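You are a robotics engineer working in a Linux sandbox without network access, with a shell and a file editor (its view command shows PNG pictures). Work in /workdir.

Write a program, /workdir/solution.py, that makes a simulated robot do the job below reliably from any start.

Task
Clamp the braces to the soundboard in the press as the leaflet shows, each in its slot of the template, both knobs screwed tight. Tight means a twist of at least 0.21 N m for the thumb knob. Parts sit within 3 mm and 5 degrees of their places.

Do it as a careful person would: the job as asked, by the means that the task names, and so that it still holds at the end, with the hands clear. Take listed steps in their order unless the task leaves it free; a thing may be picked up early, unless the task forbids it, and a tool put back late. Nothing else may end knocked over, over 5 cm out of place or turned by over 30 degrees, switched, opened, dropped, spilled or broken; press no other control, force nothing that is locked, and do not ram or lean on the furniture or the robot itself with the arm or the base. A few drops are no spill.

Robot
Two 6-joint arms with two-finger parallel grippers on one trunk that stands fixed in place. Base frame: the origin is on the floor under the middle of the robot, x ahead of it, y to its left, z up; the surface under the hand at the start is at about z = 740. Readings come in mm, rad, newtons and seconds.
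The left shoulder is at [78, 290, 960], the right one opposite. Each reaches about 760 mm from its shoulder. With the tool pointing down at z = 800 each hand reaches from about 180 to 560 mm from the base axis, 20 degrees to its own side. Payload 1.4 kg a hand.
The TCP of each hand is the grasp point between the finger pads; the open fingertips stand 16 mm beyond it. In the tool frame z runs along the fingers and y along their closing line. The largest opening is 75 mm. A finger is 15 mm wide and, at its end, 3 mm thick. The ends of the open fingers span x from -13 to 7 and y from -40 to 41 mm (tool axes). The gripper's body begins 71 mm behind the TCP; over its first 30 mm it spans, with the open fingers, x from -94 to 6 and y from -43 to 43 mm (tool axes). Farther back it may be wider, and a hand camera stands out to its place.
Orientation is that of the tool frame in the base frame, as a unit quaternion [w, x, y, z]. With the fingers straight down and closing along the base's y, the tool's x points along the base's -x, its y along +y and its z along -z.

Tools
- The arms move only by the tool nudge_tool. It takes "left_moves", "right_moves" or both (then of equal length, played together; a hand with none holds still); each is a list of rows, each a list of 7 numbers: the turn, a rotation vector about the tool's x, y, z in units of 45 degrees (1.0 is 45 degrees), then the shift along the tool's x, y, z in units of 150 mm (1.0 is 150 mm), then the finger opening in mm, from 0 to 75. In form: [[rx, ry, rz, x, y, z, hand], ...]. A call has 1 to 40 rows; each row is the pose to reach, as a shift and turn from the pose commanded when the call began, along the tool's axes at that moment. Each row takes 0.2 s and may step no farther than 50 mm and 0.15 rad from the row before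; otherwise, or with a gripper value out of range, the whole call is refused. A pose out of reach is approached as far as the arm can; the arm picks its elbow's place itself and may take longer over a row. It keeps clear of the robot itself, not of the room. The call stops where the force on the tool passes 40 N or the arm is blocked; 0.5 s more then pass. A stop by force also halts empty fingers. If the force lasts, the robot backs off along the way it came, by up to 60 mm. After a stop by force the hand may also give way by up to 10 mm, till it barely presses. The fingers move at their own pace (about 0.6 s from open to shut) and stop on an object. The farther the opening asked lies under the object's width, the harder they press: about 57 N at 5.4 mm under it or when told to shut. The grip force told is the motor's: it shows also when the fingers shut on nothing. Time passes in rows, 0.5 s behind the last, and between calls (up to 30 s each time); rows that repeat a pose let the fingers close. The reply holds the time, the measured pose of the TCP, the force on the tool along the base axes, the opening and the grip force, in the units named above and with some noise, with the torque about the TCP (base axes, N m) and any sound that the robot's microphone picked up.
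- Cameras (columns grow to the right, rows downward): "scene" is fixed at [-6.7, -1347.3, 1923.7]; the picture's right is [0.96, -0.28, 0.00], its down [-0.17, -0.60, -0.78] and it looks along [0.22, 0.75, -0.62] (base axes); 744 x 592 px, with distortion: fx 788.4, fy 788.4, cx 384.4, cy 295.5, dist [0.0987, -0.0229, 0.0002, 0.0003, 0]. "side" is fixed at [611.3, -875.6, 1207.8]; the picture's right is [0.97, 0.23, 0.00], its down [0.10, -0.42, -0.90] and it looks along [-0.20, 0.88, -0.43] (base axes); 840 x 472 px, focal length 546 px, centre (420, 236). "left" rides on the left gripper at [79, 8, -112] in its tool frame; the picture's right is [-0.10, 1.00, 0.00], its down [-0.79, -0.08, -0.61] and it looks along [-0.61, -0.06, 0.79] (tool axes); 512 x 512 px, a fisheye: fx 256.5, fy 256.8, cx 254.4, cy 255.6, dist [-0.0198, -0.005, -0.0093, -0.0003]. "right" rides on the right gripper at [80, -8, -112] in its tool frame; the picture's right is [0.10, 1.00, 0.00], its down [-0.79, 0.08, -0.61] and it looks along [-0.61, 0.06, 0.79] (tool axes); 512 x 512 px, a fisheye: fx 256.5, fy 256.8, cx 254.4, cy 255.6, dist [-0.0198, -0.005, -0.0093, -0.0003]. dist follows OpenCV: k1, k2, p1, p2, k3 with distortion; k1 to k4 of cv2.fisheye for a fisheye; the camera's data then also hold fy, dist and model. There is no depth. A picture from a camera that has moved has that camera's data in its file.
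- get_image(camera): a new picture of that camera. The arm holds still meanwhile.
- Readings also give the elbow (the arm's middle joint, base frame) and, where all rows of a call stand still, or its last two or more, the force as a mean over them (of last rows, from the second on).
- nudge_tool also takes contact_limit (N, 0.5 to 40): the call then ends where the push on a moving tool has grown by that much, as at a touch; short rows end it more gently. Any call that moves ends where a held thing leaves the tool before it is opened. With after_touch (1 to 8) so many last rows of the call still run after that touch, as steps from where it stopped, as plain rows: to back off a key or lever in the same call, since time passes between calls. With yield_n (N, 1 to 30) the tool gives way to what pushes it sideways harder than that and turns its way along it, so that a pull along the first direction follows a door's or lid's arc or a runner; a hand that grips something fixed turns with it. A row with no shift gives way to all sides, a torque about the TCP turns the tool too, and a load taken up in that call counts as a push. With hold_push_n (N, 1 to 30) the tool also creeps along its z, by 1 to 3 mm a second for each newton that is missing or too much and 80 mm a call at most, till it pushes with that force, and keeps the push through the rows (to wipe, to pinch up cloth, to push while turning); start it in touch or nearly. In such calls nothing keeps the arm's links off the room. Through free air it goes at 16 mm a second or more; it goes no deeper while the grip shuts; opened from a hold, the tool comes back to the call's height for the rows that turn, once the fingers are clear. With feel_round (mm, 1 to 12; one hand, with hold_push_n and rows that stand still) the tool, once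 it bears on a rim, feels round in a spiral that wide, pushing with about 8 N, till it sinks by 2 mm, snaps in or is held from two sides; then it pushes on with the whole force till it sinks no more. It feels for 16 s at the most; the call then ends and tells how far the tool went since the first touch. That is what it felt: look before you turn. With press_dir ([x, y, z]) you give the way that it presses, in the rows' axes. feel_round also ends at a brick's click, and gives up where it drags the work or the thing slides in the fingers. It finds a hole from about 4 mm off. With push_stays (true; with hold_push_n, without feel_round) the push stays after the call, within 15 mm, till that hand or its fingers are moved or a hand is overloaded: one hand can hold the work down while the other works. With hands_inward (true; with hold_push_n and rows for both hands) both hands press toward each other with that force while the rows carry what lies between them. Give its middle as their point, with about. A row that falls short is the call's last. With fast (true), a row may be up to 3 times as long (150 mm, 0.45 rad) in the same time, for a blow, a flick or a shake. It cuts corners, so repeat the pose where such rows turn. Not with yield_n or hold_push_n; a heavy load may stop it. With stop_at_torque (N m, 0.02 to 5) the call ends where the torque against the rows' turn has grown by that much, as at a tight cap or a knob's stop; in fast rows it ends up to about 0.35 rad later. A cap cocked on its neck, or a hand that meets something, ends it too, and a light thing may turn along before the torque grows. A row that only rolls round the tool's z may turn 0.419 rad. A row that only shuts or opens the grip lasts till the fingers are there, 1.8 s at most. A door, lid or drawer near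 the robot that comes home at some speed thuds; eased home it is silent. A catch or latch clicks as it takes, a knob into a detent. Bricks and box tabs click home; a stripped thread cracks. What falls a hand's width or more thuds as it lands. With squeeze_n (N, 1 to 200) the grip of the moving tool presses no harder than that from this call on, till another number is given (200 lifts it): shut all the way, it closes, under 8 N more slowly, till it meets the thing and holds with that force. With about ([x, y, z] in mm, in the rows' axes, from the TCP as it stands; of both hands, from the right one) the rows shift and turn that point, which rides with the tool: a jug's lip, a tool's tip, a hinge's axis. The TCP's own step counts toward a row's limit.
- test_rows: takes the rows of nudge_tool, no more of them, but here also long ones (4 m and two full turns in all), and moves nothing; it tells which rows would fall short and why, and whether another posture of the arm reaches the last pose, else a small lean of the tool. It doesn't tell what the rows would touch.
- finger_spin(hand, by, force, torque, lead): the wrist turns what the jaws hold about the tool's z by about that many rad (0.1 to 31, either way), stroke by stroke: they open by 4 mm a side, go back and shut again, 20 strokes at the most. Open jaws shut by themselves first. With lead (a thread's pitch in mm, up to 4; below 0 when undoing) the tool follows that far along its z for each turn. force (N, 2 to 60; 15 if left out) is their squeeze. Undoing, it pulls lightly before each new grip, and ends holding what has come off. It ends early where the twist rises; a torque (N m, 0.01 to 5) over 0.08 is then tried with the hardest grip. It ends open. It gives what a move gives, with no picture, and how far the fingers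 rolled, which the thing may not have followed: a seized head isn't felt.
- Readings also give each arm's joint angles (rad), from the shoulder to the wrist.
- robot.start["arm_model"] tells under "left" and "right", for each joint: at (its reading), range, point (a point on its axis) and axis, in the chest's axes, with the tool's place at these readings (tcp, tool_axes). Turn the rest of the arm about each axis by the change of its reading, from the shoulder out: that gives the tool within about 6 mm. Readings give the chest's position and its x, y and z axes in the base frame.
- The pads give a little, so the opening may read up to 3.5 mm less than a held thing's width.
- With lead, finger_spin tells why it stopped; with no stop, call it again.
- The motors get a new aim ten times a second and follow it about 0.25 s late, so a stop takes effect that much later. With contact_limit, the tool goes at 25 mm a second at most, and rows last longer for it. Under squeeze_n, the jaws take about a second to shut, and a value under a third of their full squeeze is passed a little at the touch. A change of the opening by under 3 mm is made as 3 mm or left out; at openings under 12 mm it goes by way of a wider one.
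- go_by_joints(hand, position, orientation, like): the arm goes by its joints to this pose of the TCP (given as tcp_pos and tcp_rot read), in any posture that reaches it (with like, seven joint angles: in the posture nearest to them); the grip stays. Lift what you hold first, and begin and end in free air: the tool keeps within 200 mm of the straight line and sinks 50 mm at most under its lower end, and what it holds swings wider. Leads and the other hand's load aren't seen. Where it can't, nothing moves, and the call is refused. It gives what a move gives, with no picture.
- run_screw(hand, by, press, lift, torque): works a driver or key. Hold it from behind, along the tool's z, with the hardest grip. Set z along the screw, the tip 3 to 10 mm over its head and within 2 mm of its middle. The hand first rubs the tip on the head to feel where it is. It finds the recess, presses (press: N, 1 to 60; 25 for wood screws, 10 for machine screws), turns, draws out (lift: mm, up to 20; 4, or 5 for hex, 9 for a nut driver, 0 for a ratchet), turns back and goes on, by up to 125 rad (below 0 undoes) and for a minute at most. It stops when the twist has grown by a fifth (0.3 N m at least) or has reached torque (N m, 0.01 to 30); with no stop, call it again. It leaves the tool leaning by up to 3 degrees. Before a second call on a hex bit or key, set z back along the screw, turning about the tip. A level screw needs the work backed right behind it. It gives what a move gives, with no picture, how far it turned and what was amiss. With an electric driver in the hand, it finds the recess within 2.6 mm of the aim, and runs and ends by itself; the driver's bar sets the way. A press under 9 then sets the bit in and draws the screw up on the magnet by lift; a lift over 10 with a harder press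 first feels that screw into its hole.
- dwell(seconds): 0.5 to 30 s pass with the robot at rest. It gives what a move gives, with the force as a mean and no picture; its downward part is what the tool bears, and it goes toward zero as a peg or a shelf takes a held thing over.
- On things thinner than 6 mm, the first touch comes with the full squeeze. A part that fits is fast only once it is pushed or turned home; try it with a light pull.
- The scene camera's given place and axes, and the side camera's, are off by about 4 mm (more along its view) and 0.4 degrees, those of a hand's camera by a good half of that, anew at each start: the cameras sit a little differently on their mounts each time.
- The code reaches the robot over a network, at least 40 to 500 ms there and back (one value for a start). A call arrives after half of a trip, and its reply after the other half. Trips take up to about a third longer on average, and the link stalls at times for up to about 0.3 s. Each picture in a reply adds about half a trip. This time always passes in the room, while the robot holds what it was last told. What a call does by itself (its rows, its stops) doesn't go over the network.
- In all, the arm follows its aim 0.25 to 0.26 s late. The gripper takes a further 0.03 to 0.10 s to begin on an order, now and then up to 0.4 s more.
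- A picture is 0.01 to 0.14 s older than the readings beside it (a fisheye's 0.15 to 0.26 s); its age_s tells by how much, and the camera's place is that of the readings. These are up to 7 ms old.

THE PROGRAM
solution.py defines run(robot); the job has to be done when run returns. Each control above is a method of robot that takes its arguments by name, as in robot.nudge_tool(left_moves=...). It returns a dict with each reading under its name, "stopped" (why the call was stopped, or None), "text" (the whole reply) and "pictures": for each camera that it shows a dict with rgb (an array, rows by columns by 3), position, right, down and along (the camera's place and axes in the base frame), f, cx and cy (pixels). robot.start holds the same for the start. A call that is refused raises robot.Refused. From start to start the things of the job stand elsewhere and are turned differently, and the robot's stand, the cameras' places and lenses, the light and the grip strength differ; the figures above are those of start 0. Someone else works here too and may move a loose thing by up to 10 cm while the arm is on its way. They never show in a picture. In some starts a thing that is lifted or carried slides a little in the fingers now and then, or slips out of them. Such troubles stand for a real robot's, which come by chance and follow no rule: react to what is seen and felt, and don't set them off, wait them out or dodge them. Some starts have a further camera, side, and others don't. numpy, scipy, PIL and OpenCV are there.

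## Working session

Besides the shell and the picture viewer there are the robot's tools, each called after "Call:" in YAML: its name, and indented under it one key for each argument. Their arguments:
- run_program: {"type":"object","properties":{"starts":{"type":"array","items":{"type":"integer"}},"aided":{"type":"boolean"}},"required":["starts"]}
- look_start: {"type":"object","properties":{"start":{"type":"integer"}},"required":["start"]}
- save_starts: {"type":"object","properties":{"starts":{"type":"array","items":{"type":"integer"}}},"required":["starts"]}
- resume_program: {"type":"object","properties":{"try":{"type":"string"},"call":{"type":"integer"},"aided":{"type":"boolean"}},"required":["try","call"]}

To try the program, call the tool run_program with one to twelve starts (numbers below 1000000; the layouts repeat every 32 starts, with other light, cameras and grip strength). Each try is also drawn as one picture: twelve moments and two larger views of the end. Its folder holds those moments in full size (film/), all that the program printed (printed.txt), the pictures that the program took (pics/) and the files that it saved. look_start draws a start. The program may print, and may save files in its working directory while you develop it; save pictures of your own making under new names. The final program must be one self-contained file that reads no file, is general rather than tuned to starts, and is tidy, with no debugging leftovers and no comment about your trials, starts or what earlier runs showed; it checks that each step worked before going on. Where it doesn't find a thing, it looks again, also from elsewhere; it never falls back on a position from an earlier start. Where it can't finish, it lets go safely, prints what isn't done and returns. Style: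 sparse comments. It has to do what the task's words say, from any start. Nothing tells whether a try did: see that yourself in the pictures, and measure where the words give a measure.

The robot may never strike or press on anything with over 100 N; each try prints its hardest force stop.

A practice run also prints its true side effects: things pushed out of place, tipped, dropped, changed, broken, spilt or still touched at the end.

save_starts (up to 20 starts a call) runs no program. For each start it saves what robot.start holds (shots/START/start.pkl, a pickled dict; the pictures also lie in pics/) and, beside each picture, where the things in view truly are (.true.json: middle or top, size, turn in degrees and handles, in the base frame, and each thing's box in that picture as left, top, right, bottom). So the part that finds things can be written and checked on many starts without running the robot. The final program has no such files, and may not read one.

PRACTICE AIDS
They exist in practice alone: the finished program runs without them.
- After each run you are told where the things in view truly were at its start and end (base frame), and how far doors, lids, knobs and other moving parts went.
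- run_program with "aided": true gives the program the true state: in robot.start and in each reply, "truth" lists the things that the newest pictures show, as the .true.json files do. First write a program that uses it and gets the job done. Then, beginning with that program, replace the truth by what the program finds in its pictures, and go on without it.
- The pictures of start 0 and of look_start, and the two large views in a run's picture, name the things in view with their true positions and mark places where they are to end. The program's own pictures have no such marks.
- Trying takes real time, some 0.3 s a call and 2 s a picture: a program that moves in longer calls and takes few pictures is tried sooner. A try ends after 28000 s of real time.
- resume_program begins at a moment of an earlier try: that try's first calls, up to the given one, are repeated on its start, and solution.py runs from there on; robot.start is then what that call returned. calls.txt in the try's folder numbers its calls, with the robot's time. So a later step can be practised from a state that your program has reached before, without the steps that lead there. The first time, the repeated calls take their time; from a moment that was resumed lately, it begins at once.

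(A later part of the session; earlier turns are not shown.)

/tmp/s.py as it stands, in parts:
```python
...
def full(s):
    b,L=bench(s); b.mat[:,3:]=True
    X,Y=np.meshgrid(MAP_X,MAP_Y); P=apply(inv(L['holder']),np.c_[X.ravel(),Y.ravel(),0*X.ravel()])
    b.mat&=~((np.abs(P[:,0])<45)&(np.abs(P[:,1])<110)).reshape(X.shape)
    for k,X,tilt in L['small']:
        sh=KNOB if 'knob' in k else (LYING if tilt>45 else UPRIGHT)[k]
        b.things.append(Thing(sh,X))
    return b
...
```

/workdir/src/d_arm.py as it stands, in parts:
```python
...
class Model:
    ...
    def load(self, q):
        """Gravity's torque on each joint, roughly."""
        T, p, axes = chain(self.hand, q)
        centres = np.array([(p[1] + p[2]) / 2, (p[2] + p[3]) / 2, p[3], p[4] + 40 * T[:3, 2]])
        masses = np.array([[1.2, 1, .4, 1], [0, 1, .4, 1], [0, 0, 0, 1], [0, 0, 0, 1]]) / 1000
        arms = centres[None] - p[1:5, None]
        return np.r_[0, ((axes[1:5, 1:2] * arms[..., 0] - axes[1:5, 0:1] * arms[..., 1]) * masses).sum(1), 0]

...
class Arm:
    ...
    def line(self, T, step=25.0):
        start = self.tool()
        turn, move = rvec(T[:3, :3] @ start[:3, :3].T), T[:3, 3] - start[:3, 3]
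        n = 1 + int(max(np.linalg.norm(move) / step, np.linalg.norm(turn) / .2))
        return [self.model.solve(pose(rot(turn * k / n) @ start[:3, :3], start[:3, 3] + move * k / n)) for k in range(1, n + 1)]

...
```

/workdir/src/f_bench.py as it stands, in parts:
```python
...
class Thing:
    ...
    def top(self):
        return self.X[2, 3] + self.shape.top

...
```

```bash
cd /workdir; grep -n -E "==|Trouble|scan|take|travel" runs/052_start286/log.txt | cut -c1-220 | sed -n 1,60p
```

```text
23:[290s c149 p49] scan [ 269. -461.] ['fan 16@284,-524 0.87', 'fan 16@430,-535 0.82', 'tail16@276,-295 0.62', 'cros16@537,-544 0.51']
24:[290s c149 p49] scan [ 401. -446.] ['cros16@535,-548 0.87', 'fan 16@678,-358 0.80', 'cros16@740,-486 0.72']
25:[290s c149 p49] scan [ 475. -426.] ['fan 16@677,-359 0.87']
26:[290s c149 p49] scan [ 262. -256.] ['tail16@278,-295 0.82']
27:[290s c149 p49] scan [ 416. -257.] ['cros16@737,-481 0.79']
28:[290s c149 p49] scan [ 483. -265.] ['cros16@740,-485 0.81']
29:[290s c149 p49] scan [273. -45.] []
30:[290s c149 p49] scan [371. -91.] []
31:[290s c149 p49] scan [ 468. -108.] ['knob17@616,185 0.45']
32:[290s c149 p49] scan [261. 241.] ['knob17@465,511 0.61']
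33:[290s c149 p49] scan [415. 242.] ['knob17@617,185 0.64']
34:[290s c149 p49] scan [484. 251.] ['knob17@619,185 0.76']
35:[290s c149 p49] scan [268. 452.] ['knob17@463,507 0.70']
36:[290s c149 p49] scan [398. 440.] ['knob17@461,510 0.78']
37:[290s c149 p49] scan [472. 420.] []
39:[297s c152 p50] scan [ 451. -498.] ['cros16@536,-549 0.91']
55:[402s c201 p62] scan [ 573. -442.] ['cros16@838,-480 0.77']
56:[402s c201 p62] ## Trouble: the cross brace cannot be reached
58:[418s c208 p64] scan [ 565. -421.] ['fan 16@720,-347 0.59']
89:[516s c259 p80] scan [ 289. -281.] []
90:[519s c261 p81] scan [ 299. -303.] ['tail16@277,-295 0.89']
91:[519s c261 p81] ## Trouble: the cross brace is not where it was
93:[531s c268 p83] scan [ 272. -284.] []
117:[589s c302 p99] scan [ 274. -458.] ['fan 16@428,-538 0.82']
118:[592s c304 p100] scan [ 401. -445.] []
119:[595s c306 p101] scan [ 475. -426.] ['cros16@828,-482 0.74']
120:[598s c308 p102] scan [ 577. -421.] []
121:[601s c310 p103] scan [ 592. -454.] ['fan 16@687,-359 0.89', 'cros16@834,-480 0.83']
122:[601s c310 p103] ## Trouble: the cross brace cannot be reached
124:[617s c317 p105] scan [ 569. -420.] ['cros16@847,-481 0.76']
152:[679s c351 p121] scan [ 581. -418.] []
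153:[682s c353 p122] scan [ 589. -452.] ['cros16@831,-480 0.85']
154:[682s c353 p122] ## Trouble: the cross brace cannot be reached
156:[698s c360 p124] scan [ 565. -421.] ['fan 16@685,-357 0.89', 'cros16@838,-480 0.77']
193:[760s c394 p140] scan [ 587. -419.] []
194:[763s c396 p141] scan [ 598. -453.] []
195:[763s c396 p141] ## Trouble: the cross brace is not where it was
197:[778s c403 p143] scan [ 565. -418.] ['cros16@845,-481 0.75']
242:[878s c452 p159] scan [ 578. -420.] []
243:[881s c454 p160] scan [ 593. -453.] ['fan 16@710,-351 0.61']
244:[881s c454 p160] ## Trouble: the cross brace is not where it was
246:[896s c461 p162] scan [ 563. -418.] ['cros16@849,-481 0.76']
278:[996s c510 p178] scan [ 573. -413.] []
279:[1000s c512 p179] scan [ 596. -453.] ['fan 16@689,-359 0.89', 'cros16@843,-481 0.76']
280:[1000s c512 p179] ## Trouble: the cross brace cannot be reached
282:[1016s c519 p181] scan [ 566. -421.] ['cros16@826,-477 0.85']
311:[1078s c553 p197] scan [ 580. -417.] []
312:[1082s c555 p198] scan [ 588. -450.] ['cros16@801,-478 0.61']
313:[1082s c555 p198] ## Trouble: the cross brace cannot be reached
315:[1098s c562 p200] scan [ 561. -421.] ['fan 16@715,-357 0.62']
347:[1175s c603 p216] scan [ 290. -280.] []
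348:[1179s c605 p217] scan [ 299. -303.] ['tail16@277,-295 0.89']
349:[1179s c605 p217] ## Trouble: the cross brace is not where it was
351:[1190s c612 p219] scan [ 276. -284.] []
364:[1249s c646 p235] scan [ 331. -483.] ['fan 16@428,-538 0.87']
365:[1252s c648 p236] scan [ 322. -506.] ['fan 16@429,-538 0.87']
366:[1252s c648 p236] ## Trouble: the cross brace is not where it was
```

```bash
cd /workdir; cat src/f_bench.py; cat src/d_arm.py
```

```text
# The bench

class Thing:
    def __init__(self, shape, X, trust=1.0):
        self.shape, self.X, self.origin, self.trust = shape, X, X, trust

    def top(self):
        return self.X[2, 3] + self.shape.top

    def boxes(self):
        B = self.shape.boxes
        centres = apply(self.X, np.c_[B[:, :2], B[:, 4]])
        return np.c_[centres[:, :2], np.full(len(B), yaw_of(self.X)), B[:, 2:4], centres[:, 2]]


MAP_X, MAP_Y = np.arange(200, 800, 4.0), np.arange(-700, 700, 4.0)
PLINTH = np.array([[0, 0, 0, 183, 438, 890], [60, 300, 0, 75, 75, 1050], [60, -300, 0, 75, 75, 1050]])


def clearance(points, boxes, floor=TABLE):
    """The least distance of points from the floor and from upright boxes (x, y, yaw, half length, half width, top)."""
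    d = points[:, None, :2] - boxes[:, :2]
    c, s = np.cos(boxes[:, 2]), np.sin(boxes[:, 2])
    outside = np.stack([np.abs(d[..., 0] * c + d[..., 1] * s) - boxes[:, 3], np.abs(d[..., 1] * c - d[..., 0] * s) - boxes[:, 4], points[:, 2:] - boxes[:, 5]])
    gap = np.linalg.norm(np.maximum(outside, 0), axis=0) + np.minimum(outside.max(0), 0)
    return min(gap.min(initial=1e3), points[:, 2].min() - floor)


def hand_points(opening):
    return np.vstack(finger_lumps(opening) + BODY + [CAMERA])


def bearing(hand, point):
    return np.arctan2(point[1] - SHOULDER[hand][1], point[0] - SHOULDER[hand][0])


class Bench:
    """What is known of the table, and how the arms get about and look at it."""

    def __init__(self, robot):
        self.arms = {hand: Arm(robot, hand) for hand in SIDE}
        self.things, self.stack, self.views, self.rests, self.press, self.busy = [], [], [], {}, None, None
        self.models = [arm.model for arm in self.arms.values()]
        self.mat = np.zeros((len(MAP_Y), len(MAP_X)), bool)

    def boxes(self, but=()):
        return np.vstack([PLINTH] + [t.boxes() for t in self.things if t not in but])

    def forget(self, *things):
        self.things = [t for t in self.things if t not in things]

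    def arm(self, hand):
        """The arm that is to work now; the other one makes room."""
        if self.busy not in (None, hand):
            self.park(self.arms[self.busy])
        self.busy = hand
        return self.arms[hand]

    def nearer(self, point):
        return self.arm('left' if point[1] > 0 else 'right')

    def park(self, arm):
        side = SIDE[arm.hand]
        self.travel(arm, arm.model.solve(pose(pointing(side * 45 * DEG), (270, side * 510, 940))))

    def travel(self, arm, q, pace=1.0):
        """Goes to joint angles by a way that is high enough."""
        points = hand_points(arm.opening)
        if arm.held:
            points = np.vstack([points, apply(arm.held.X, np.vstack(arm.held.shape.lumps)[::3])])
        boxes, floor = self.boxes(), TABLE + (35 if self.press else 80)

        def above(q, lift):
            return arm.model.solve(shift(z=lift) @ arm.model.tool(q)) if lift else q

        def room(q):
            return clearance(apply(arm.model.tool(q), points), boxes, floor)

        ends = [next((above(end, lift) for lift in range(0, 160, 10) if room(above(end, lift)) > 22), end) for end in (arm.q, q)]
        for lift in range(0, 150, 20):
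            a, b = above(ends[0], lift), above(ends[1], lift)
            if min(room(between) for between in np.linspace(a, b, 3 + int(np.abs(a - b).max() / .08))) > 18:
                break
        path, last = [], arm.q
        for q in (ends[0], a, b, ends[1], q):
            if np.abs(q - last).max() > 1e-4:
                way = np.sign(q - last) * (np.abs(q - last) > .5 * DEG)
                path.append(arm.led(q, way))
                last = q
        arm.send(path + path[-1:] * 2 + [arm.led(last)], pace)

    def view(self, arm, point, far=330.0, tilt=0.0, turn=0.0, lean=0.0):
        """Takes a picture of a point from that far off; angles in degrees from the arm's own direction."""
        x, y = self.press.X[:2, 3] if self.press else (485, 0)
        shunned = np.vstack([PLINTH, [x + 290, y, 0, 110, 340, TABLE + 265]])  # the leaflet stands behind the press

        def flaw(T):
            q, spare = joints(arm.hand, T)
            return max(0, 10 - spare) + max(0, q[3] - Q_MAX[3]) / DEG + max(0, 25 - clearance(apply(T, hand_points(75)), shunned))

        turns = [pointing(bearing(arm.hand, point), angle * DEG, lean * DEG) @ rz(-turn * DEG) for angle in [*np.arange(tilt, 50, 5), -10, -20]]
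        poses = [pose(R, point - R @ (MOUNT[arm.hand][:3, 3] + far * np.array([-.17, 0, .985]))) for R in turns]
        arm.opening = 75.0
        self.travel(arm, arm.model.solve(min(poses, key=flaw)))
        return arm.look()

    def glance(self, point, far=290.0, turn=0.0):
        return self.view(self.nearer(point), np.r_[point[:2], TABLE + 8], far, 0, turn)

    def learn(self, pic, fit, z=None):
        self.views.append((pic.hand, pic.q, fit, z))
        self.press.X = calibrate({hand: arm.model for hand, arm in self.arms.items()}, self.views, self.press.X)
        self.arms[pic.hand].place_camera(pic)
        fit.X = pic.T @ fit.C

    def find(self, arm, shape, z, cue, places):
        for place in places:
            pic = self.view(arm, np.array([*place, z]), 350, 10)
            fit = search(pic, shape, z, cue)
            if fit:
                return pic, fit
        raise Trouble(f'the {shape.name} is not to be seen')

    def find_press(self):
        """Finds the press, and calibrates both arms on views of it."""
        for arm in self.arms.values():
            arm.anchor()
            self.park(arm)
        for hand, side in SIDE.items():
            arm = self.arm(hand)
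            places = [(x, y * side) for y in (30, 200, -130) for x in (520, 400, 620)]
            pic, fit = self.find(arm, PRESS, TABLE + 24, wooden, ([self.press.X[:2, 3]] if self.press else []) + places)
            if not self.press:
                self.press = Thing(PRESS, levelled(fit.X, TABLE + 24))
                self.things.append(self.press)
            self.learn(pic, fit)
            for far, tilt, turn, lean, y in ((270, 5, -65, 0, 0), (240, 25, -25, 18, -30), (250, 0, 0, 0, 80), (240, 30, 30, -18, 0), (270, 5, 65, 0, 30)):
                pic = self.view(arm, self.press.X[:3, 3] + [0, y * side, 0], far, tilt, turn, lean)
                fit = fit_at(pic, PRESS.edges, self.press.X, on_table(1, .3))
                if fit.share > .7 and fit.good > 150:
                    self.learn(pic, fit)

    def uncovered(self, pic, things, grow=2):
        arm = self.arms[pic.hand]
        for thing in things:
            C = inv(arm.model.eye()) @ thing.X if thing is arm.held else inv(pic.T) @ thing.X
            pic = pic.without(pic.shadow(thing.shape.lumps, C, grow))
        return pic

    def loose(self, name=None):
        return [t for t in self.things if t.shape in SMALL and t not in self.stack and name in (None, t.shape.name)]

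    def scan(self, pic):
        """Notes the free mat and the small parts in a picture; gives those that it shows best so far."""
        masks = stuff(pic)
        self.mat |= pic.without(1 - masks['mat']).ortho(shift(z=TABLE), MAP_X, MAP_Y)[1]
        pic = self.uncovered(pic, [t for t in self.things if t not in self.loose()], 3)
        found = []
        for fit in find_small(pic, masks):
            thing = Thing(fit.shape, fit.X, fit.merit - np.linalg.norm(fit.C[:3, 3]) / 2500)
            rivals = [t for t in self.loose() if apart(t.X, thing.X) < 22]
            if all(t.trust < thing.trust for t in rivals):
                self.forget(*rivals)
                self.things.append(thing)
                found.append(thing)
        return found

    def resting(self, pic, patch):
        """Level pose, length and width of a patch, followed down the line of sight till it rests on something."""
        boxes = self.boxes(self.loose())
        for z in np.arange(TABLE + 44, TABLE - 1, -1):
            X, length, width = moments(pic, cv2.findNonZero(patch), z + 6)
            if sum(clearance(apply(X, [(x * length, 0, -6)]), boxes) < .5 for x in np.linspace(-.45, .45, 7)) > 1:
                break
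        return levelled(X, z), length, width

    def spots(self, thing):
        """Poses where a thing could be put down: a plate on its rest or crosswise on the press, a small part on the free mat."""
        shape, spots = thing.shape, []
        rim = lifted(resample(shape.outline, 15)[0], 0)
        if shape in self.rests:
            spots = [self.rests[shape].X @ flat(x, 0, REST.top, yaw * DEG) for x in (0, -30, -55) for yaw in (0, 20, -20)]
            spots = [X for X in spots if clearance(apply(X, rim), self.press.boxes()) > 6]
        if shape is TEMPLATE:
            spots += [self.press.X @ flat(0, 25, BOARD.top, yaw * DEG) for yaw in (-50, -70, -90)]
        if shape in SMALL:
            room, boxes = cv2.distanceTransform(self.mat.astype(np.uint8), cv2.DIST_L2, 5) * 4, self.boxes([thing])
            for x, y, yaw in itertools.product(MAP_X[15:110:8], MAP_Y[25:-25:8], np.arange(0, 60 if shape is KNOB else 360, 20) * DEG):
                P = apply(flat(x, y, TABLE + 5, yaw), rim)
                if room[tuple(((P[:, 1::-1] - (MAP_Y[0], MAP_X[0])) // 4).astype(int).T)].min() > 21 and clearance(P, boxes, 0) > 21:
                    spots.append(flat(x, y, TABLE, yaw))
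        return spots


# The arms

class Model:
    """Where a hand truly is: the read chain with a displaced base, joint offsets, sag, gains and a camera mount."""
    DOUBT = np.r_[np.array([1, 1, 2]) * DEG, 8, 8, 8, np.array([2.5] * 5 + [1, 1, 4, 4] + [.2] * 6 + [.2] * 3) * DEG, .7, .7, .7]
    PLAY = np.array([.13, .04, .04, .06, .13, .13]) * DEG

    def __init__(self, hand):
        self.hand, self.mount = hand, MOUNT[hand]
        self.par, self.cov = np.zeros(len(self.DOUBT)), np.diag(self.DOUBT ** 2)

    def load(self, q):
        """Gravity's torque on each joint, roughly."""
        T, p, axes = chain(self.hand, q)
        centres = np.array([(p[1] + p[2]) / 2, (p[2] + p[3]) / 2, p[3], p[4] + 40 * T[:3, 2]])
        masses = np.array([[1.2, 1, .4, 1], [0, 1, .4, 1], [0, 0, 0, 1], [0, 0, 0, 1]]) / 1000
        arms = centres[None] - p[1:5, None]
        return np.r_[0, ((axes[1:5, 1:2] * arms[..., 0] - axes[1:5, 0:1] * arms[..., 1]) * masses).sum(1), 0]

    def terms(self, q):
        return np.c_[np.eye(6)[:, 1:], np.diag(self.load(q))[:, 1:5], np.diag(q - [0, .8, 1.3, .7, 1.57, 0])]

    def base(self):
        return shift(*SHOULDER[self.hand]) @ twist(self.par[:6]) @ shift(*-SHOULDER[self.hand])

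    def chain(self, q):
        T, p, axes = chain(self.hand, q + self.terms(q) @ self.par[6:-6])
        base = self.base()
        return base @ T, screws(apply(base, p), axes @ base[:3, :3].T)

    def tool(self, q):
        return self.chain(q)[0]

    def eye(self):
        return self.mount @ twist(self.par[-6:])

    def camera(self, q):
        """The camera's pose, its derivatives by the parameters, and its scatter from play, as twists in the room."""
        T, S = self.chain(q)
        T = T @ self.eye()
        J = np.c_[adjoint(shift(*SHOULDER[self.hand])), S @ self.terms(q), adjoint(T)]
        return T, J, (S * self.PLAY ** 2) @ S.T + carried(spread(.04, .2), T)

    def solve(self, T):
        """The joint readings at which the tool is at T, or as near as the arm gets."""
        q = np.clip(joints(self.hand, T)[0], Q_MIN, Q_MAX)
        for _ in range(3):
            q = np.clip(joints(self.hand, T @ inv(self.tool(q)) @ chain(self.hand, q)[0])[0], Q_MIN, Q_MAX)
        return q


def calibrate(models, views, press):
    """Fits both arms' models and the press's place to views (hand, joints, fit, z); those with a z only tell level and height."""
    n = len(Model.DOUBT)
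    prior = np.diag(np.r_[Model.DOUBT, Model.DOUBT, .3, 100, 100] ** -2.0)
    for _ in range(3):
        H, g = prior.copy(), -prior @ np.r_[models['left'].par, models['right'].par, 0, 0, 0]
        for hand, q, fit, z in views:
            T, J, scatter = models[hand].camera(q)
            seen = T @ fit.C
            X = press if z is None else flat(*seen[:2, 3], z, yaw_of(seen))
            A = adjoint(inv(X))
            cov = A @ scatter @ A.T + np.linalg.inv(fit.info + np.linalg.inv(spread(20, 200)))
            if z is not None:
                cov += spread(np.array([.15, .15, 60]), [500, 500, .6])
            D = np.zeros((6, 2 * n + 3))
            D[:, (0 if hand == 'left' else n):][:, :n] = A @ J
            D[2:5, -3:] = -np.eye(3) * (z is None)
            r, W = untwist(inv(X) @ seen), np.linalg.inv(cov)
            predicted = cov + A @ J @ models[hand].cov @ J.T @ A.T
            W /= max(1, r @ np.linalg.solve(predicted, r) / 20)
            H += D.T @ W @ D
            g -= D.T @ W @ r
        cov = np.linalg.inv(H)
        x = cov @ g
        for hand, at in (('left', 0), ('right', n)):
            models[hand].par += x[at:at + n]
        press = press @ flat(x[-2], x[-1], 0, x[-3])
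    cov = np.linalg.inv(H[:-3, :-3])
    models['left'].cov, models['right'].cov = cov[:n, :n], cov[n:, n:]
    return press


class Arm:
    """Moves one arm by its joints and leads each of them past its friction."""
    SCATTER = np.array([.1, .16, .26, .2, .13, .13]) * DEG
    FRICTION, LOAD_FRICTION, SAG = np.array([[.49, .47, .69, .57, .76, .64], [0, .97, 0, 3.9, 5, 0], [0, .22, .22, .9, 5.5, 0]]) * DEG
    GIVE = np.array([0, .56, .85, 4.5, 4.6, 4.5]) * DEG / 1000
    SUBSETS = [np.array(s, bool) for s in itertools.product((0, 1), repeat=6)]

    def __init__(self, robot, hand):
        self.robot, self.hand, self.model = robot, hand, Model(hand)
        self.drag, self.bias = np.zeros(6), np.zeros(6)
        self.opening, self.held, self.fingers = 75.0, None, []
        self.gains = white_balance(Picture(robot.start['pictures'][hand]), hand)
        self.note(robot.start)
        self.aim = self.q.copy()

    def note(self, reply):
        q = np.array(reply[self.hand + '_joint angles'], float)[[0, 1, 3, 4, 5, 6]]
        T, points, axes = chain(self.hand, q)
        J = np.cross(axes, T[:3, 3] - points).T
        miss = reply[self.hand + '_tcp_pos'] - T[:3, 3]
        self.q = q + np.linalg.solve(J.T @ J + np.eye(6) * 300 ** 2, J.T @ miss)
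        self.width = float(reply[self.hand + '_width'])
        self.force, self.torque = np.array(reply[self.hand + '_force']), np.array(reply[self.hand + '_ft_torque'])

    def tool(self):
        return self.model.tool(self.q)

    def stretched(self):
        """Whether the elbow is so nearly straight that it is slow to take up a new aim."""
        return bool(self.q[2] < CRANK + 36 * DEG)

    def holds(self):
        return bool(self.held) and self.width > self.held.grasp.span - 5

    def twist_about(self, point):
        """The torque on the tool about the vertical through a point."""
        return self.torque[2] + np.cross(self.tool()[:3, 3] - point, self.force)[2] / 1000

    def anchor(self):
        """Sets the commanded pose to the present one; only in free air."""
        q = np.clip(self.q, Q_MIN, Q_MAX)
        T = chain(self.hand, q)[0]
        x, y, z, w = Rotation.from_matrix(T[:3, :3]).as_quat().tolist()
        self.note(self.robot.go_by_joints(hand=self.hand, position=T[:3, 3].tolist(), orientation=[w, x, y, z], like=np.insert(q, 2, 0).tolist()))
        self.aim = q

    def send(self, aims, pace=1.0, **options):
        """Plays joint aims, with rows in between where a step would be too long."""
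        path, last = [], self.aim
        for aim in np.clip(aims, Q_MIN, Q_MAX):
            poses = [chain(self.hand, q)[0] for q in np.linspace(last, aim, 5)]
            steps = np.array([untwist(inv(a) @ b) for a, b in zip(poses, poses[1:])])
            n = 4 * max(np.linalg.norm(steps[:, :3], axis=1).max() / .135, np.linalg.norm(steps[:, 3:], axis=1).max() / 44) / pace
            path += list(np.linspace(last, aim, int(n) + 2)[1:])
            last = aim
        while path:
            back, rows = inv(chain(self.hand, self.aim)[0]), []
            for q in path[:40]:
                x = untwist(back @ chain(self.hand, q)[0])
                if np.linalg.norm(x[:3]) > 2.9:
                    break
                rows.append([*(x[:3] / (45 * DEG)).tolist(), *(x[3:] / 150).tolist(), float(self.opening)])
            reply = self.robot.nudge_tool(**{self.hand + '_moves': rows}, **options)
            self.note(reply)
            self.aim, path = path[len(rows) - 1], path[len(rows):]
            if reply['stopped'] or 'out of reach' in reply['text']:
                self.aim = self.q.copy()
                raise Trouble(f"the {self.hand} arm was stopped: {reply['stopped'] or 'out of reach'}")

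    def led(self, q, way=0):
        """The aim that drags the joints to q while they move the given way, or rests them there."""
        load = self.model.load(q)
        aim = q + way * (self.FRICTION + self.LOAD_FRICTION * np.abs(load) + self.drag) - self.SAG * load + self.bias
        if self.held:
            T, points, axes = chain(self.hand, q)
            aim += self.GIVE * self.held.shape.weight * np.cross(axes, (T @ self.held.X)[:3, 3] - points)[:, 2]
        return aim

    def leading(self, path):
        """Aims for joint waypoints, with the friction taken up beforehand."""
        aims, last = [], self.q
        for q in path:
            way = np.sign(q - last) * (np.abs(q - last) > .02 * DEG)
            aims += [self.led(last + (q - last) * .02, way), self.led(q, way)]
            last = q
        return aims, way

    def follow(self, path, pace=1.0, learn=True):
        start, (aims, way), repeats = self.q, self.leading(path), 3 if self.stretched() else 1
        self.send(aims + [aims[-1]] * repeats + [self.led(path[-1])] * repeats, pace)
        if learn:
            stuck = np.abs(self.q - start) < .3 * np.abs(path[-1] - start)
            miss = np.clip(path[-1] - self.q + .15 * DEG * way * stuck, -.5 * DEG, .5 * DEG)
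            self.drag = np.clip(self.drag + .12 * miss * way, -.25 * DEG, .6 * DEG)
            self.bias = np.clip(self.bias + .18 * miss * np.abs(way), -DEG, DEG)

    def relax(self):
        """Stops pushing on whatever is in the way."""
        self.send([self.led(self.q)] * 2)

    def line(self, T, step=25.0):
        start = self.tool()
        turn, move = rvec(T[:3, :3] @ start[:3, :3].T), T[:3, 3] - start[:3, 3]
        n = 1 + int(max(np.linalg.norm(move) / step, np.linalg.norm(turn) / .2))
        return [self.model.solve(pose(rot(turn * k / n) @ start[:3, :3], start[:3, 3] + move * k / n)) for k in range(1, n + 1)]

    def rise(self, height, pace=.25):
        self.follow(self.line(shift(z=height) @ self.tool()), pace)

    def dipped(self, q, depth):
        """The joint angles that put the tool lower by the shoulder alone."""
        T, S = self.model.chain(q)
        return q - np.eye(6)[1] * depth / (adjoint(shift(*-T[:3, 3])) @ S)[5, 1]

    def motion(self, points):
        """Where points of the tool's frame are, how they move with the joints, and how the tool turns."""
        T, S = self.model.chain(self.q)
        P = apply(T, points)
        return P, np.stack([S[3:] + np.cross(S[:3].T, p).T for p in P]), S[:3]

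    def mend(self, measure, within, tries):
        """Creeps, by the joints that do it best, till the error is small; measure gives it with its derivative."""
        for k in range(tries):
            error, J = measure()
            if np.linalg.norm(error) < within * (1 + .6 * k / tries):
                break
            options = []
            for use in self.SUBSETS[1:]:
                step = np.zeros(6)
                step[use] = np.linalg.solve(J[:, use].T @ J[:, use] + np.eye(use.sum()) * 60, J[:, use].T @ error)
                step = np.clip(self.q + step, Q_MIN, Q_MAX) - self.q
                options.append((np.sum((error - J @ step) ** 2) + .6 * np.sum((J[:, use] * self.SCATTER[use]) ** 2), step))
            left, step = min(options, key=lambda o: o[0])
            if left > error @ error:
                break
            self.follow([self.q + step], .3)

    def settle(self, goal, within=1.0, weights=(.4, .4, .5, 1, 1, .8), tries=4):
        """Brings the fingertips to their place; the weights are per degree and per mm."""
        tip, W = np.array([[0, 0, 12.0]]), np.asarray(weights) / [DEG, DEG, DEG, 1, 1, 1]

        def measure():
            P, J, turn = self.motion(tip)
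            return W * np.r_[rvec(goal[:3, :3] @ self.tool()[:3, :3].T), (apply(goal, tip) - P)[0]], W[:, None] * np.vstack([turn, J[0]])

        self.mend(measure, within, tries)

    def grip(self, opening, **options):
        self.opening = float(np.clip(opening, 0, 75))
        self.send([self.aim if self.stretched() else self.led(self.q)] * 2, **options)

    def look(self):
        """A picture from this hand's camera, with the gripper masked."""
        pic = Picture(self.robot.get_image(camera=self.hand)['pictures'][self.hand], self.gains)
        pic.q, pic.hand = self.q.copy(), self.hand
        if self.width > 70 and len(self.fingers) < 7:
            self.learn_mount(pic)
        self.place_camera(pic)
        return pic.without(pic.shadow(finger_lumps(self.width) + BODY, inv(self.model.mount), 2))

    def place_camera(self, pic):
        pic.T, J, scatter = self.model.camera(pic.q)
        pic.cov = J @ self.model.cov @ J.T + scatter

    def learn_mount(self, pic):
        mount = MOUNT[self.hand]
        fit = Fit(pic, finger_edges(self.width), inv(mount), carried(spread(.2, 1.7), mount))
        if fit.share > .7:
            self.fingers.append(untwist(mount @ fit.C))
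            self.model.mount = inv(twist(np.median(self.fingers, 0))) @ mount
```

```bash
cd /workdir; cat src/a_geom.py | sed -n 1,120p; ls shots | head -60; cat dev/st.py | head -60
```

```text
"""Clamps the braces to the soundboard in the press, guided by the two hand cameras."""
import contextlib
import itertools

import cv2
import numpy as np
from scipy.interpolate import CubicSpline
from scipy.spatial.transform import Rotation

DEG = np.pi / 180
TABLE = 740.0
UP = np.array([0.0, 0.0, 1.0])


class Trouble(Exception):
    """A step that did not work out."""


# Geometry

def unit(v):
    v = np.asarray(v, float)
    return v / np.linalg.norm(v, axis=-1, keepdims=True)


def rot(v):
    return cv2.Rodrigues(np.array(v, float))[0]


def rvec(R):
    return Rotation.from_matrix(R).as_rotvec()


def rx(a):
    c, s = np.cos(a), np.sin(a)
    return np.array([[1, 0, 0], [0, c, -s], [0, s, c]])


def ry(a):
    c, s = np.cos(a), np.sin(a)
    return np.array([[c, 0, s], [0, 1, 0], [-s, 0, c]])


def rz(a):
    c, s = np.cos(a), np.sin(a)
    return np.array([[c, -s, 0], [s, c, 0], [0, 0, 1]])


def pose(R=None, p=(0, 0, 0)):
    T = np.eye(4)
    if R is not None:
        T[:3, :3] = R
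    T[:3, 3] = p
    return T


def shift(x=0.0, y=0.0, z=0.0):
    return pose(None, (x, y, z))


def flat(x=0.0, y=0.0, z=0.0, yaw=0.0):
    return pose(rz(yaw), (x, y, z))


def yaw_of(T):
    return np.arctan2(T[1, 0], T[0, 0])


def tilt_of(T):
    return np.arccos(np.clip(T[2, 2], -1, 1))


def inv(T):
    return pose(T[:3, :3].T, -T[:3, :3].T @ T[:3, 3])


def apply(T, P):
    return np.asarray(P, float) @ T[:3, :3].T + T[:3, 3]


def twist(x):
    return pose(rot(x[:3]), x[3:6])


def untwist(T):
    return np.r_[rvec(T[:3, :3]), T[:3, 3]]


def adjoint(T):
    """Carries a twist from the frame T to the frame that T is given in."""
    R, p = T[:3, :3], T[:3, 3]
    A = np.zeros((6, 6))
    A[:3, :3] = A[3:, 3:] = R
    A[3:, :3] = np.array([[0, -p[2], p[1]], [p[2], 0, -p[0]], [-p[1], p[0], 0]]) @ R
    return A


def spread(turn, move):
    """Covariance of a twist from deviations in degrees and mm."""
    return np.diag(np.r_[np.ones(3) * turn * DEG, np.ones(3) * move] ** 2)


def carried(cov, T):
    A = adjoint(T)
    return A @ cov @ A.T


def apart(A, B):
    return float(np.linalg.norm(A[:2, 3] - B[:2, 3]))


def rect(a, b, x=0.0, y=0.0, turn=0.0):
    return np.array([[-a, -b], [a, -b], [a, b], [-a, b]]) / 2 @ rz(turn)[:2, :2].T + [x, y]


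def circle(r, x=0.0, y=0.0, n=48):
    a = np.arange(n) * 2 * np.pi / n
    return np.c_[x + r * np.cos(a), y + r * np.sin(a)]


0
1
10
1001
1002
1003
1004
1005
1006
1007
1008
1009
1010
1011
1012
1013
1014
1015
1016
1017
1018
1019
1020
11
12
13
14
15
16
17
18
19
2
20
21
22
23
24
25
26
27
28
29
3
30
31
4
5
6
7
8
9
exec(open('/workdir/dev/ck.py').read())
_l=open('/workdir/dev/load.py').read(); exec(_l[_l.index('def load'):])
import re,ast
def cases(runs):
    out=[]
    for d in sorted(sum([glob.glob(f'/workdir/runs/{r}_start*') for r in runs],[])):
        run=d.split('/')[-1]; R=pickle.load(open(d+'/rec.pkl','rb')); L=open(d+'/log.txt').read().split('\n'); done=0; seen=[]
        for k,l in enumerate(L):
            done+='] done ' in l
            m=re.search(r"c(\d+) p(\d+)\] STRAY '(.*)' (\[.*?\]) (\[.*\]) TRUTH",l)
            if m:
                p=int(m[2]); name=m[3]; point=np.array(ast.literal_eval(m[4]))
                def tr(i): return [t for t in R['pics'][i]['truth'] or [] if t['name']==name]
                T={tuple(np.round(t['centre'])):t for i in range(p-2,min(p+2,len(R['pics']))) for t in tr(i) if not (abs(t['centre'][2]-774)<1 and t['tilt']<3)}
                out.append(dict(run=run,p=p,name=name,point=point,found=ast.literal_eval(m[5]),truth=list(T.values()),done=done,call=int(m[1])))
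    return out
def targets(runs):
    seen=set(); out=[]; cache={}
    for c in cases(runs):
        R=cache.setdefault(c['run'],None) or pickle.load(open(f"/workdir/runs/{c['run']}/rec.pkl",'rb')); cache[c['run']]=R
        for t in R['pics'][c['p']]['truth'] or []:
            P=np.array(t['centre']); key=(c['run'],tuple(np.round(P/6)))
            if t['name']==c['name'] and not (t['tilt']<2 and abs(P[2]-748)<1) and not (abs(P[2]-774)<1 and t['tilt']%180<3) and key not in seen and np.linalg.norm(P[:2]-c['point'][:2])<175:
                seen.add(key); out.append(dict(c,P=P,tilt=t['tilt'],hit=any(np.linalg.norm(np.array(f[1])-P)<14 for f in c['found'])))
    return out
```

```bash
cd /workdir; sed -n 1,110p src/b_vision.py; ls shots/5 shots/5/pics
```

```text
# Pictures and edges

GAMMA = 1.75


class Picture:
    """A fisheye picture. T is the camera's pose, cov its uncertainty, free the pixels that are not covered."""

    def __init__(self, data, gains=1.0):
        self.img = np.ascontiguousarray(data['rgb'] * gains, np.float32)
        self.f = np.array([data['f'], data['fy']], float)
        self.c = np.array([data['cx'], data['cy']], float)
        self.k = np.array(data['dist'], float)
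        h, w = self.img.shape[:2]
        self.free = (np.hypot(*np.meshgrid(np.arange(w) - self.c[0], np.arange(h) - self.c[1])) < 1.02 * self.f[0]).astype(np.uint8)
        self.T, self.cov = np.eye(4), np.zeros((6, 6))

    def stretch(self, angle):
        u, k = np.minimum(angle, 1.3) ** 2, self.k
        return 1 + u * (k[0] + u * (k[1] + u * (k[2] + u * k[3])))

    def lens(self, P):
        r = np.hypot(P[:, 0], P[:, 1]) + 1e-9
        angle = np.arctan2(r, P[:, 2])
        return P[:, :2] * (angle * self.stretch(angle) / r)[:, None] * self.f + self.c

    def project(self, P):
        return self.lens(apply(inv(self.T), np.reshape(P, (-1, 3))))

    def on_plane(self, uv, z):
        d = (np.reshape(uv, (-1, 2)) - self.c) / self.f
        angle = r = np.hypot(d[:, 0], d[:, 1]) + 1e-9
        for _ in range(5):
            angle = r / self.stretch(angle)
        ray = np.c_[d * (np.sin(angle) / r)[:, None], np.cos(angle)] @ self.T[:3, :3].T
        return self.T[:3, 3] + ray * ((z - self.T[2, 3]) / np.minimum(ray[:, 2], -1e-3))[:, None]

    def sample(self, uv, img=None, mode=cv2.INTER_LINEAR):
        uv = np.asarray(uv, np.float32)
        return cv2.remap(self.img if img is None else img, uv[..., 0], uv[..., 1], mode)

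    def ortho(self, T, xs, ys):
        """Colours on a grid in the plane of T, and where they are seen."""
        X, Y = np.meshgrid(xs, ys)
        uv = self.project(apply(T, np.c_[X.ravel(), Y.ravel(), np.zeros(X.size)])).reshape(*X.shape, 2)
        return self.sample(uv), self.sample(uv, self.free, cv2.INTER_NEAREST) > 0

    def shadow(self, lumps, C, grow=0):
        """The pixels covered by convex lumps of points that lie at C in the camera's frame."""
        mask = np.zeros_like(self.free)
        for points in lumps:
            uv = np.clip(self.lens(apply(C, points)), -900, 1400)
            cv2.fillConvexPoly(mask, cv2.convexHull(np.round(uv * 8).astype(np.int32)), 1, shift=3)
        return cv2.dilate(mask, cv2.getStructuringElement(cv2.MORPH_ELLIPSE, (2 * grow + 1,) * 2))

    def without(self, mask):
        pic = object.__new__(Picture)
        pic.__dict__.update(self.__dict__, free=self.free & (mask == 0))
        return pic


class Edges:
    """Points on a body's edges: place, tangent, the normals of both faces, colour step and kind."""
    OUTLINE, MARK, LINE = range(3)

    def __init__(self, P, T, N1, N2, w, kind):
        self.P, self.T, self.N1, self.N2, self.w = (np.broadcast_to(np.asarray(a, float), (len(P), 3)) for a in (P, T, N1, N2, w))
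        self.kind = np.broadcast_to(kind, len(P))

    def fields(self):
        return self.P, self.T, self.N1, self.N2, self.w, self.kind

    def __add__(self, other):
        return Edges(*map(np.concatenate, zip(self.fields(), other.fields())))

    def __getitem__(self, keep):
        return Edges(*(a[keep] for a in self.fields()))

    def raised(self, z):
        return Edges(self.P + UP * z, *self.fields()[1:])

    def coloured(self, w):
        return Edges(*self.fields()[:4], w, self.kind)


def ring(poly, z, w, kind=Edges.MARK, step=3.0, up=1.0):
    """Edges along a level polygon that has its matter on the left."""
    p, t = resample(poly, step, 1.0)
    return Edges(lifted(p, z), lifted(t, 0), UP * up, lifted(t[:, ::-1] * [1, -1], 0), w, kind)


def prism(poly, z0, z1, w, step=3.0):
    return ring(poly, z1, w, Edges.OUTLINE, step) + ring(poly, z0, w, Edges.OUTLINE, step, -1.0)


def moulded(poly, profile, w, step):
    """Silhouette edges of a body whose outline is inset by so much at each height."""
    p, t = resample(poly, step, 1.0 + profile[-1][0])
    out = lifted(t[:, ::-1] * [1, -1], 0)
    normals = [-UP] + [out * rise + UP * inward for inward, rise in unit(np.diff(profile, axis=0))] + [UP]
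    rings = [Edges(lifted(p, z) - out * inset, lifted(t, 0), a, b, w, Edges.OUTLINE) for (inset, z), a, b in zip(profile, normals, normals[1:])]
    return sum(rings[1:], rings[0])


def stroke(a, b, n, facing, out, w, kind=Edges.MARK):
    return Edges(np.linspace(a, b, n), unit(np.subtract(b, a)), facing, out, w, kind)


shots/5:
pics
start.pkl

shots/5/pics:
000_left.json
000_left.png
000_left.true.json
000_right.json
000_right.png
000_right.true.json
000_scene.json
000_scene.png
000_scene.true.json
000_side.json
000_side.png
000_side.true.json
```

```bash
cd /workdir; cat > dev/topview.py <<'E'
import sys, json, numpy as np, cv2
out=[]
for s in sys.argv[1:]:
    d=json.load(open(f'shots/{s}/pics/000_scene.json')); img=cv2.imread(f'shots/{s}/pics/000_scene.png')
    R=np.array([d['right'],d['down'],d['along']]); p=np.array(d['position'])
    K=np.array([[d['f'],0,d['cx']],[0,d.get('fy',d['f']),d['cy']],[0,0,1]])
    X,Y=np.meshgrid(np.arange(100,1100,2.5),np.arange(850,-850,-2.5))
    P=(np.c_[X.ravel(),Y.ravel(),np.full(X.size,740.)]-p)@R.T
    uv=cv2.projectPoints(P,np.zeros(3),np.zeros(3),K,np.array(d.get('dist',[0]*5),float))[0].reshape(*X.shape,2).astype(np.float32)
    o=cv2.remap(img,uv[...,0],uv[...,1],cv2.INTER_LINEAR)
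    for x in range(200,1100,100):
        cv2.line(o,(int((x-100)/2.5),0),(int((x-100)/2.5),680),(255,255,255),1); cv2.putText(o,str(x),(int((x-100)/2.5)-12,12),0,.35,(0,255,255))
    for y in range(-800,801,100):
        cv2.line(o,(0,int((850-y)/2.5)),(400,int((850-y)/2.5)),(200,200,200),1); cv2.putText(o,str(y),(0,int((850-y)/2.5)),0,.35,(0,255,255))
    cv2.putText(o,s,(350,660),0,.7,(0,0,255),2)
    out.append(o)
cv2.imwrite('/tmp/top.png',np.hstack(out))
E
python3 dev/topview.py 30 25 12 11
```

```text
(no output)
```

View /tmp/top.png

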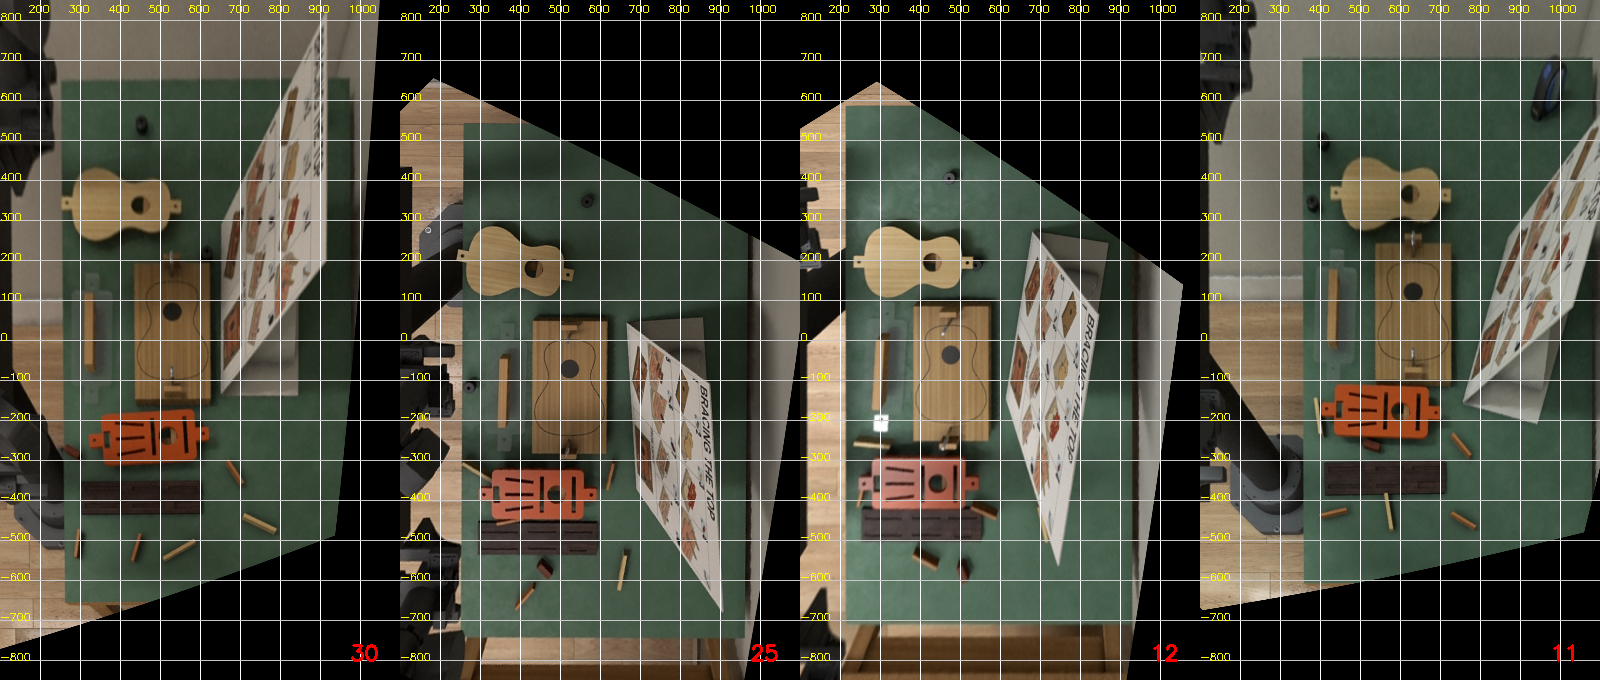

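```bash
cd /workdir; sed -n 1,185p src/e_find.py; ls runs/052_start286/pics | head -5; ls runs/052_start286/pics | wc -l
```

```text
# Finding things

def table_green(pic):
    img = pic.img[pic.free > 0]
    green = img[(img[:, 1] > 1.12 * img[:, 0]) & (img[:, 1] > 1.05 * img[:, 2])]
    return np.median(green, 0) if len(green) > 300 else np.array([55.0, 85.0, 60.0])


def ramp(value, middle, half):
    return np.clip((value - middle) / half, -1, 1)


def orange(img, green):
    return ramp((img[..., 0] - img[..., 1]) / (img[..., 0] + img[..., 1] + 30), .24, .06)


def wooden(img, green):
    return np.minimum(ramp((img[..., 0] - img[..., 1]) / green[1], .12, .12), -orange(img, green))


def pale(img, green):
    red, level, blue = np.log((img + 4) / (green + 4)).transpose(2, 0, 1)
    return np.minimum(ramp(level - 2 * (red - blue), -.78, .15), ramp(red - level, .28, .06))


def stencil(shape, yaw, cell):
    """Weights that like the shape's colour within its outline and dislike it around and in its holes."""
    half = int((np.linalg.norm(shape.outline, axis=1).max() + 16) / cell)

    def filled(polys):
        mask = np.zeros((2 * half + 1,) * 2, np.uint8)
        cv2.fillPoly(mask, [np.round((p @ rz(yaw)[:2, :2].T / cell + half) * 8).astype(np.int32) for p in polys], 1, shift=3)
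        return mask

    body, holes = filled([shape.outline]), filled(shape.holes)
    around = cv2.dilate(body, np.ones((7, 7), np.uint8)) - body
    return sum(k * m.astype(np.float32) / max(1, m.sum()) for k, m in ((.5, body - holes), (-.35, around), (-.15, holes)))


def guesses(pic, shape, z, cue, count=4, cell=4.0):
    """The most likely level poses of a large thing that stands at height z."""
    xs, ys = np.arange(100, 900, cell), np.arange(-760, 760, cell)
    img, seen = pic.ortho(shift(z=z + shape.top), xs, ys)
    votes = (cue(img, table_green(pic)) * seen).astype(np.float32)
    found = []
    for yaw in np.arange(0, 360, 6) * DEG:
        _, score, _, (i, j) = cv2.minMaxLoc(cv2.filter2D(votes, -1, stencil(shape, yaw, cell), borderType=cv2.BORDER_CONSTANT))
        found.append((score, flat(xs[i], ys[j], z, yaw)))
    best = []
    for score, X in sorted(found, key=lambda f: -f[0]):
        if score > .3 and all(apart(X, B) > 25 or abs(yaw_of(inv(B) @ X)) > 20 * DEG for B in best):
            best.append(X)
    return best[:count]


def fit_at(pic, edges, X, doubt):
    """Fits edges near the pose X in the room; the fit's X is the pose as this arm's model sees it."""
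    fit = Fit(pic, edges, inv(pic.T) @ X, doubt + carried(pic.cov, inv(X)))
    fit.X = pic.T @ fit.C
    return fit


def on_table(move, turn, height=.3):
    return spread(np.array([.1, .1, turn]), np.array([move, move, height]))


def levelled(X, z):
    return flat(X[0, 3], X[1, 3], z, yaw_of(X))


def search(pic, shape, z, cue):
    fits = [fit_at(pic, shape.edges, X, on_table(5, 3)) for X in guesses(pic, shape, z, cue)]
    fits = [f for f in fits if f.share > .55 and f.good > .25 * len(shape.edges.P) / 2]
    return max(fits, key=lambda f: f.good * f.share, default=None)


# Redness and blueness of the things, as logarithms against the mat's colour.
PALETTE = {'mat': [(0, 0), (.06, -.08)], 'knob': [(.24, .17)], 'holder': [(.45, .12), (.56, .04)], 'template': [(1.15, -.9)],
           'cross brace': [(.38, -.12), (.46, -.27)], 'fan brace': [(.62, -.23), (.69, -.38), (.78, -.6)],
           'tail block': [(.8, -.05), (.92, -.18), (1.02, -.35)]}


def table_top(pic, mat):
    """The pixels within the outline of the mat; the floor beyond has the colour of wood."""
    mask, pixels = np.zeros_like(mat), np.argwhere(cv2.erode(mat, np.ones((5, 5))))[:, ::-1]
    if len(pixels) > 100:
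        hull = cv2.convexHull(np.clip(pic.on_plane(pixels, TABLE)[:, :2], -1200, 1200).astype(np.float32))[:, 0]
        cv2.fillPoly(mask, [np.round(pic.project(lifted(resample(hull, 4)[0], TABLE))).astype(np.int32)], 1)
    return mask


def stuff(pic):
    """For each name in the palette, the pixels on the table that have its colour."""
    img = np.log((cv2.GaussianBlur(pic.img, (0, 0), .9) + 4) / (table_green(pic) + 4)).astype(np.float32)
    red, blue = img[..., 0] - img[..., 1], img[..., 2] - img[..., 1]
    gaps = np.array([np.min([(red - r) ** 2 + (blue - b) ** 2 for r, b in hues], 0) for hues in PALETTE.values()])
    nearest = gaps.argmin(0)
    table = table_top(pic, (nearest == 0) & pic.free)
    masks = {name: (nearest == k) & table for k, name in enumerate(PALETTE)}
    masks['knob'] &= img[..., 1] < 0
    return masks


def moments(pic, pixels, z):
    """Level pose, length and width of a patch that is taken to lie at height z."""
    P = pic.on_plane(pixels, z)[:, :2]
    spreads, axes = np.linalg.eigh(np.cov(P.T))
    return flat(*P.mean(0), z, np.arctan2(axes[1, 1], axes[0, 1])), *np.sqrt(12 * np.abs(spreads[::-1]))


def patches(pic, mask):
    mask = cv2.morphologyEx(cv2.morphologyEx(mask, cv2.MORPH_OPEN, np.ones((3, 3))), cv2.MORPH_CLOSE, np.ones((5, 5)))
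    count, labels, stats, _ = cv2.connectedComponentsWithStats(mask & pic.free, connectivity=4)
    return [(labels == k).astype(np.uint8) for k in range(1, count) if 50 < stats[k, 4] < 20000]


def judged(pic, masks, shape, fit):
    """Gives a fit its merit: how well the shape's colour fills its silhouette and ends there, and how its top's edges agree."""
    body = pic.shadow(shape.lumps, fit.C)
    inner, rim, outer = (op(body, np.ones((k, k))) & pic.free for op, k in ((cv2.erode, 3), (cv2.dilate, 5), (cv2.dilate, 11)))
    fit.shape, fit.merit, around = shape, 0.0, outer - rim
    if fit.good >= 15 and inner.sum() > 20:
        filled, spilt = ((masks[shape.name] & part).sum() / inner.sum() for part in (inner, around))
        top = fit.hits[shape.edges.P[fit.seen, 2] > shape.top - 1]
        fit.merit = (.55 * filled + .35 * top.sum() / max(1, len(top)) + .1 * fit.share - 1.5 * spilt) * (.35 + .65 * (body & pic.free).sum() / body.sum())
        ground = masks['mat'] if shape is KNOB else masks['mat'] | masks['holder']
        fit.merit *= min(1, .3 + (ground & around).sum() / max(1, around.sum()))
    return fit


def fit_patch(pic, masks, shape, patch):
    """Fits a small part, on the mat or in the holder, to a patch of its colour."""
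    around = cv2.dilate(patch, np.ones((9, 9)))
    in_holder = shape.name in SIZES and (around & masks['holder']).sum() > 1.5 * (around & masks['mat']).sum()
    z, doubt = (TABLE + 4, 1.2) if in_holder else (TABLE, .4)
    goal = moments(pic, cv2.findNonZero(patch), z + shape.top / 2)[0]
    X = levelled(goal, z)
    for _ in range(3):
        body = pic.shadow(shape.lumps, inv(pic.T) @ X) & pic.free
        if body.sum() > 20:
            now = moments(pic, cv2.findNonZero(body), z + shape.top / 2)[0]
            turn = (yaw_of(goal) - yaw_of(now) + np.pi / 2) % np.pi - np.pi / 2
            X = shift(*goal[:3, 3] - now[:3, 3]) @ X @ flat(yaw=turn * (shape is not KNOB))
    return judged(pic, masks, shape, fit_at(pic, shape.edges, X, on_table(1.5, 2, doubt)))


def foot_side(pic, fit, shape):
    """Whether a lying brace, seen from its side, has its foot towards +y or -y: the chamfer there makes a second crease."""
    eye, ys, misfits = inv(fit.C)[:3, 3], np.arange(-11, 12.5, .25), {}
    near, run = np.sign(eye[1]), (abs(eye[1]) - 8) / (eye[2] - shape.top)
    profile = pic.ortho(fit.X @ shift(z=shape.top), np.arange(-24, 25.), near * ys)[0].mean(1)
    for foot, steps in ((near, [-7.7, 8.3 - FOOT[1], 8.1 + FOOT[0] * run]), (-near, [-7.5, 8.1])):
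        bands = [np.c_[np.ones(len(ys)), np.tanh((ys[:, None] - steps - offset) / blur)] for offset in np.arange(-2, 2, .1) for blur in (.7, .9, 1.1, 1.3)]
        misfits[foot] = len(steps) * min(np.linalg.lstsq(B, profile, rcond=None)[1].sum() for B in bands)
    return min(misfits, key=misfits.get)


def find_small(pic, masks):
    fits = []
    for name in [KNOB.name, *SIZES]:
        for patch in patches(pic, masks[name]):
            X, length, width = moments(pic, cv2.findNonZero(patch), TABLE + 10)
            if X[0, 3] > 170 and np.linalg.norm(pic.T[:3, 3] - X[:3, 3]) < 480 and width < 55:
                fits += [fit_patch(pic, masks, s, patch) for s in SMALL if s.name == name and .45 < length / np.ptp(s.outline[:, 0]) < 1.9]
    kept = []
    for fit in sorted(fits, key=lambda f: -f.merit):
        if fit.merit > .55 and all(apart(fit.X, k.X) > 14 for k in kept):
            kept.append(fit)
    return kept


def arrivals(pic, before):
    """The patches where something lies that an earlier picture from the same place did not show."""
    def tones(img):
        red, green, blue = cv2.split(np.log(cv2.GaussianBlur(img, (0, 0), .9) + 12))
        return cv2.merge([red - green, blue - green, .35 * green])

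    grid = np.indices(pic.free.shape)[::-1].transpose(1, 2, 0)
    uv = before.project(pic.on_plane(grid, TABLE + 20)).reshape(grid.shape)
    now, then, near, masks = tones(pic.img), tones(before.sample(uv)), np.ones((3, 3)), stuff(pic)
    then += np.median((now - then)[pic.free > 0], 0)
    differs = np.linalg.norm(now - np.clip(now, cv2.erode(then, near), cv2.dilate(then, near)), axis=2) > .07
    return patches(pic, differs & before.sample(uv, before.free, cv2.INTER_NEAREST) & ~(masks['mat'] | masks['holder']))
000_left.json
000_left.png
000_right.json
000_right.png
000_scene.json
482
```

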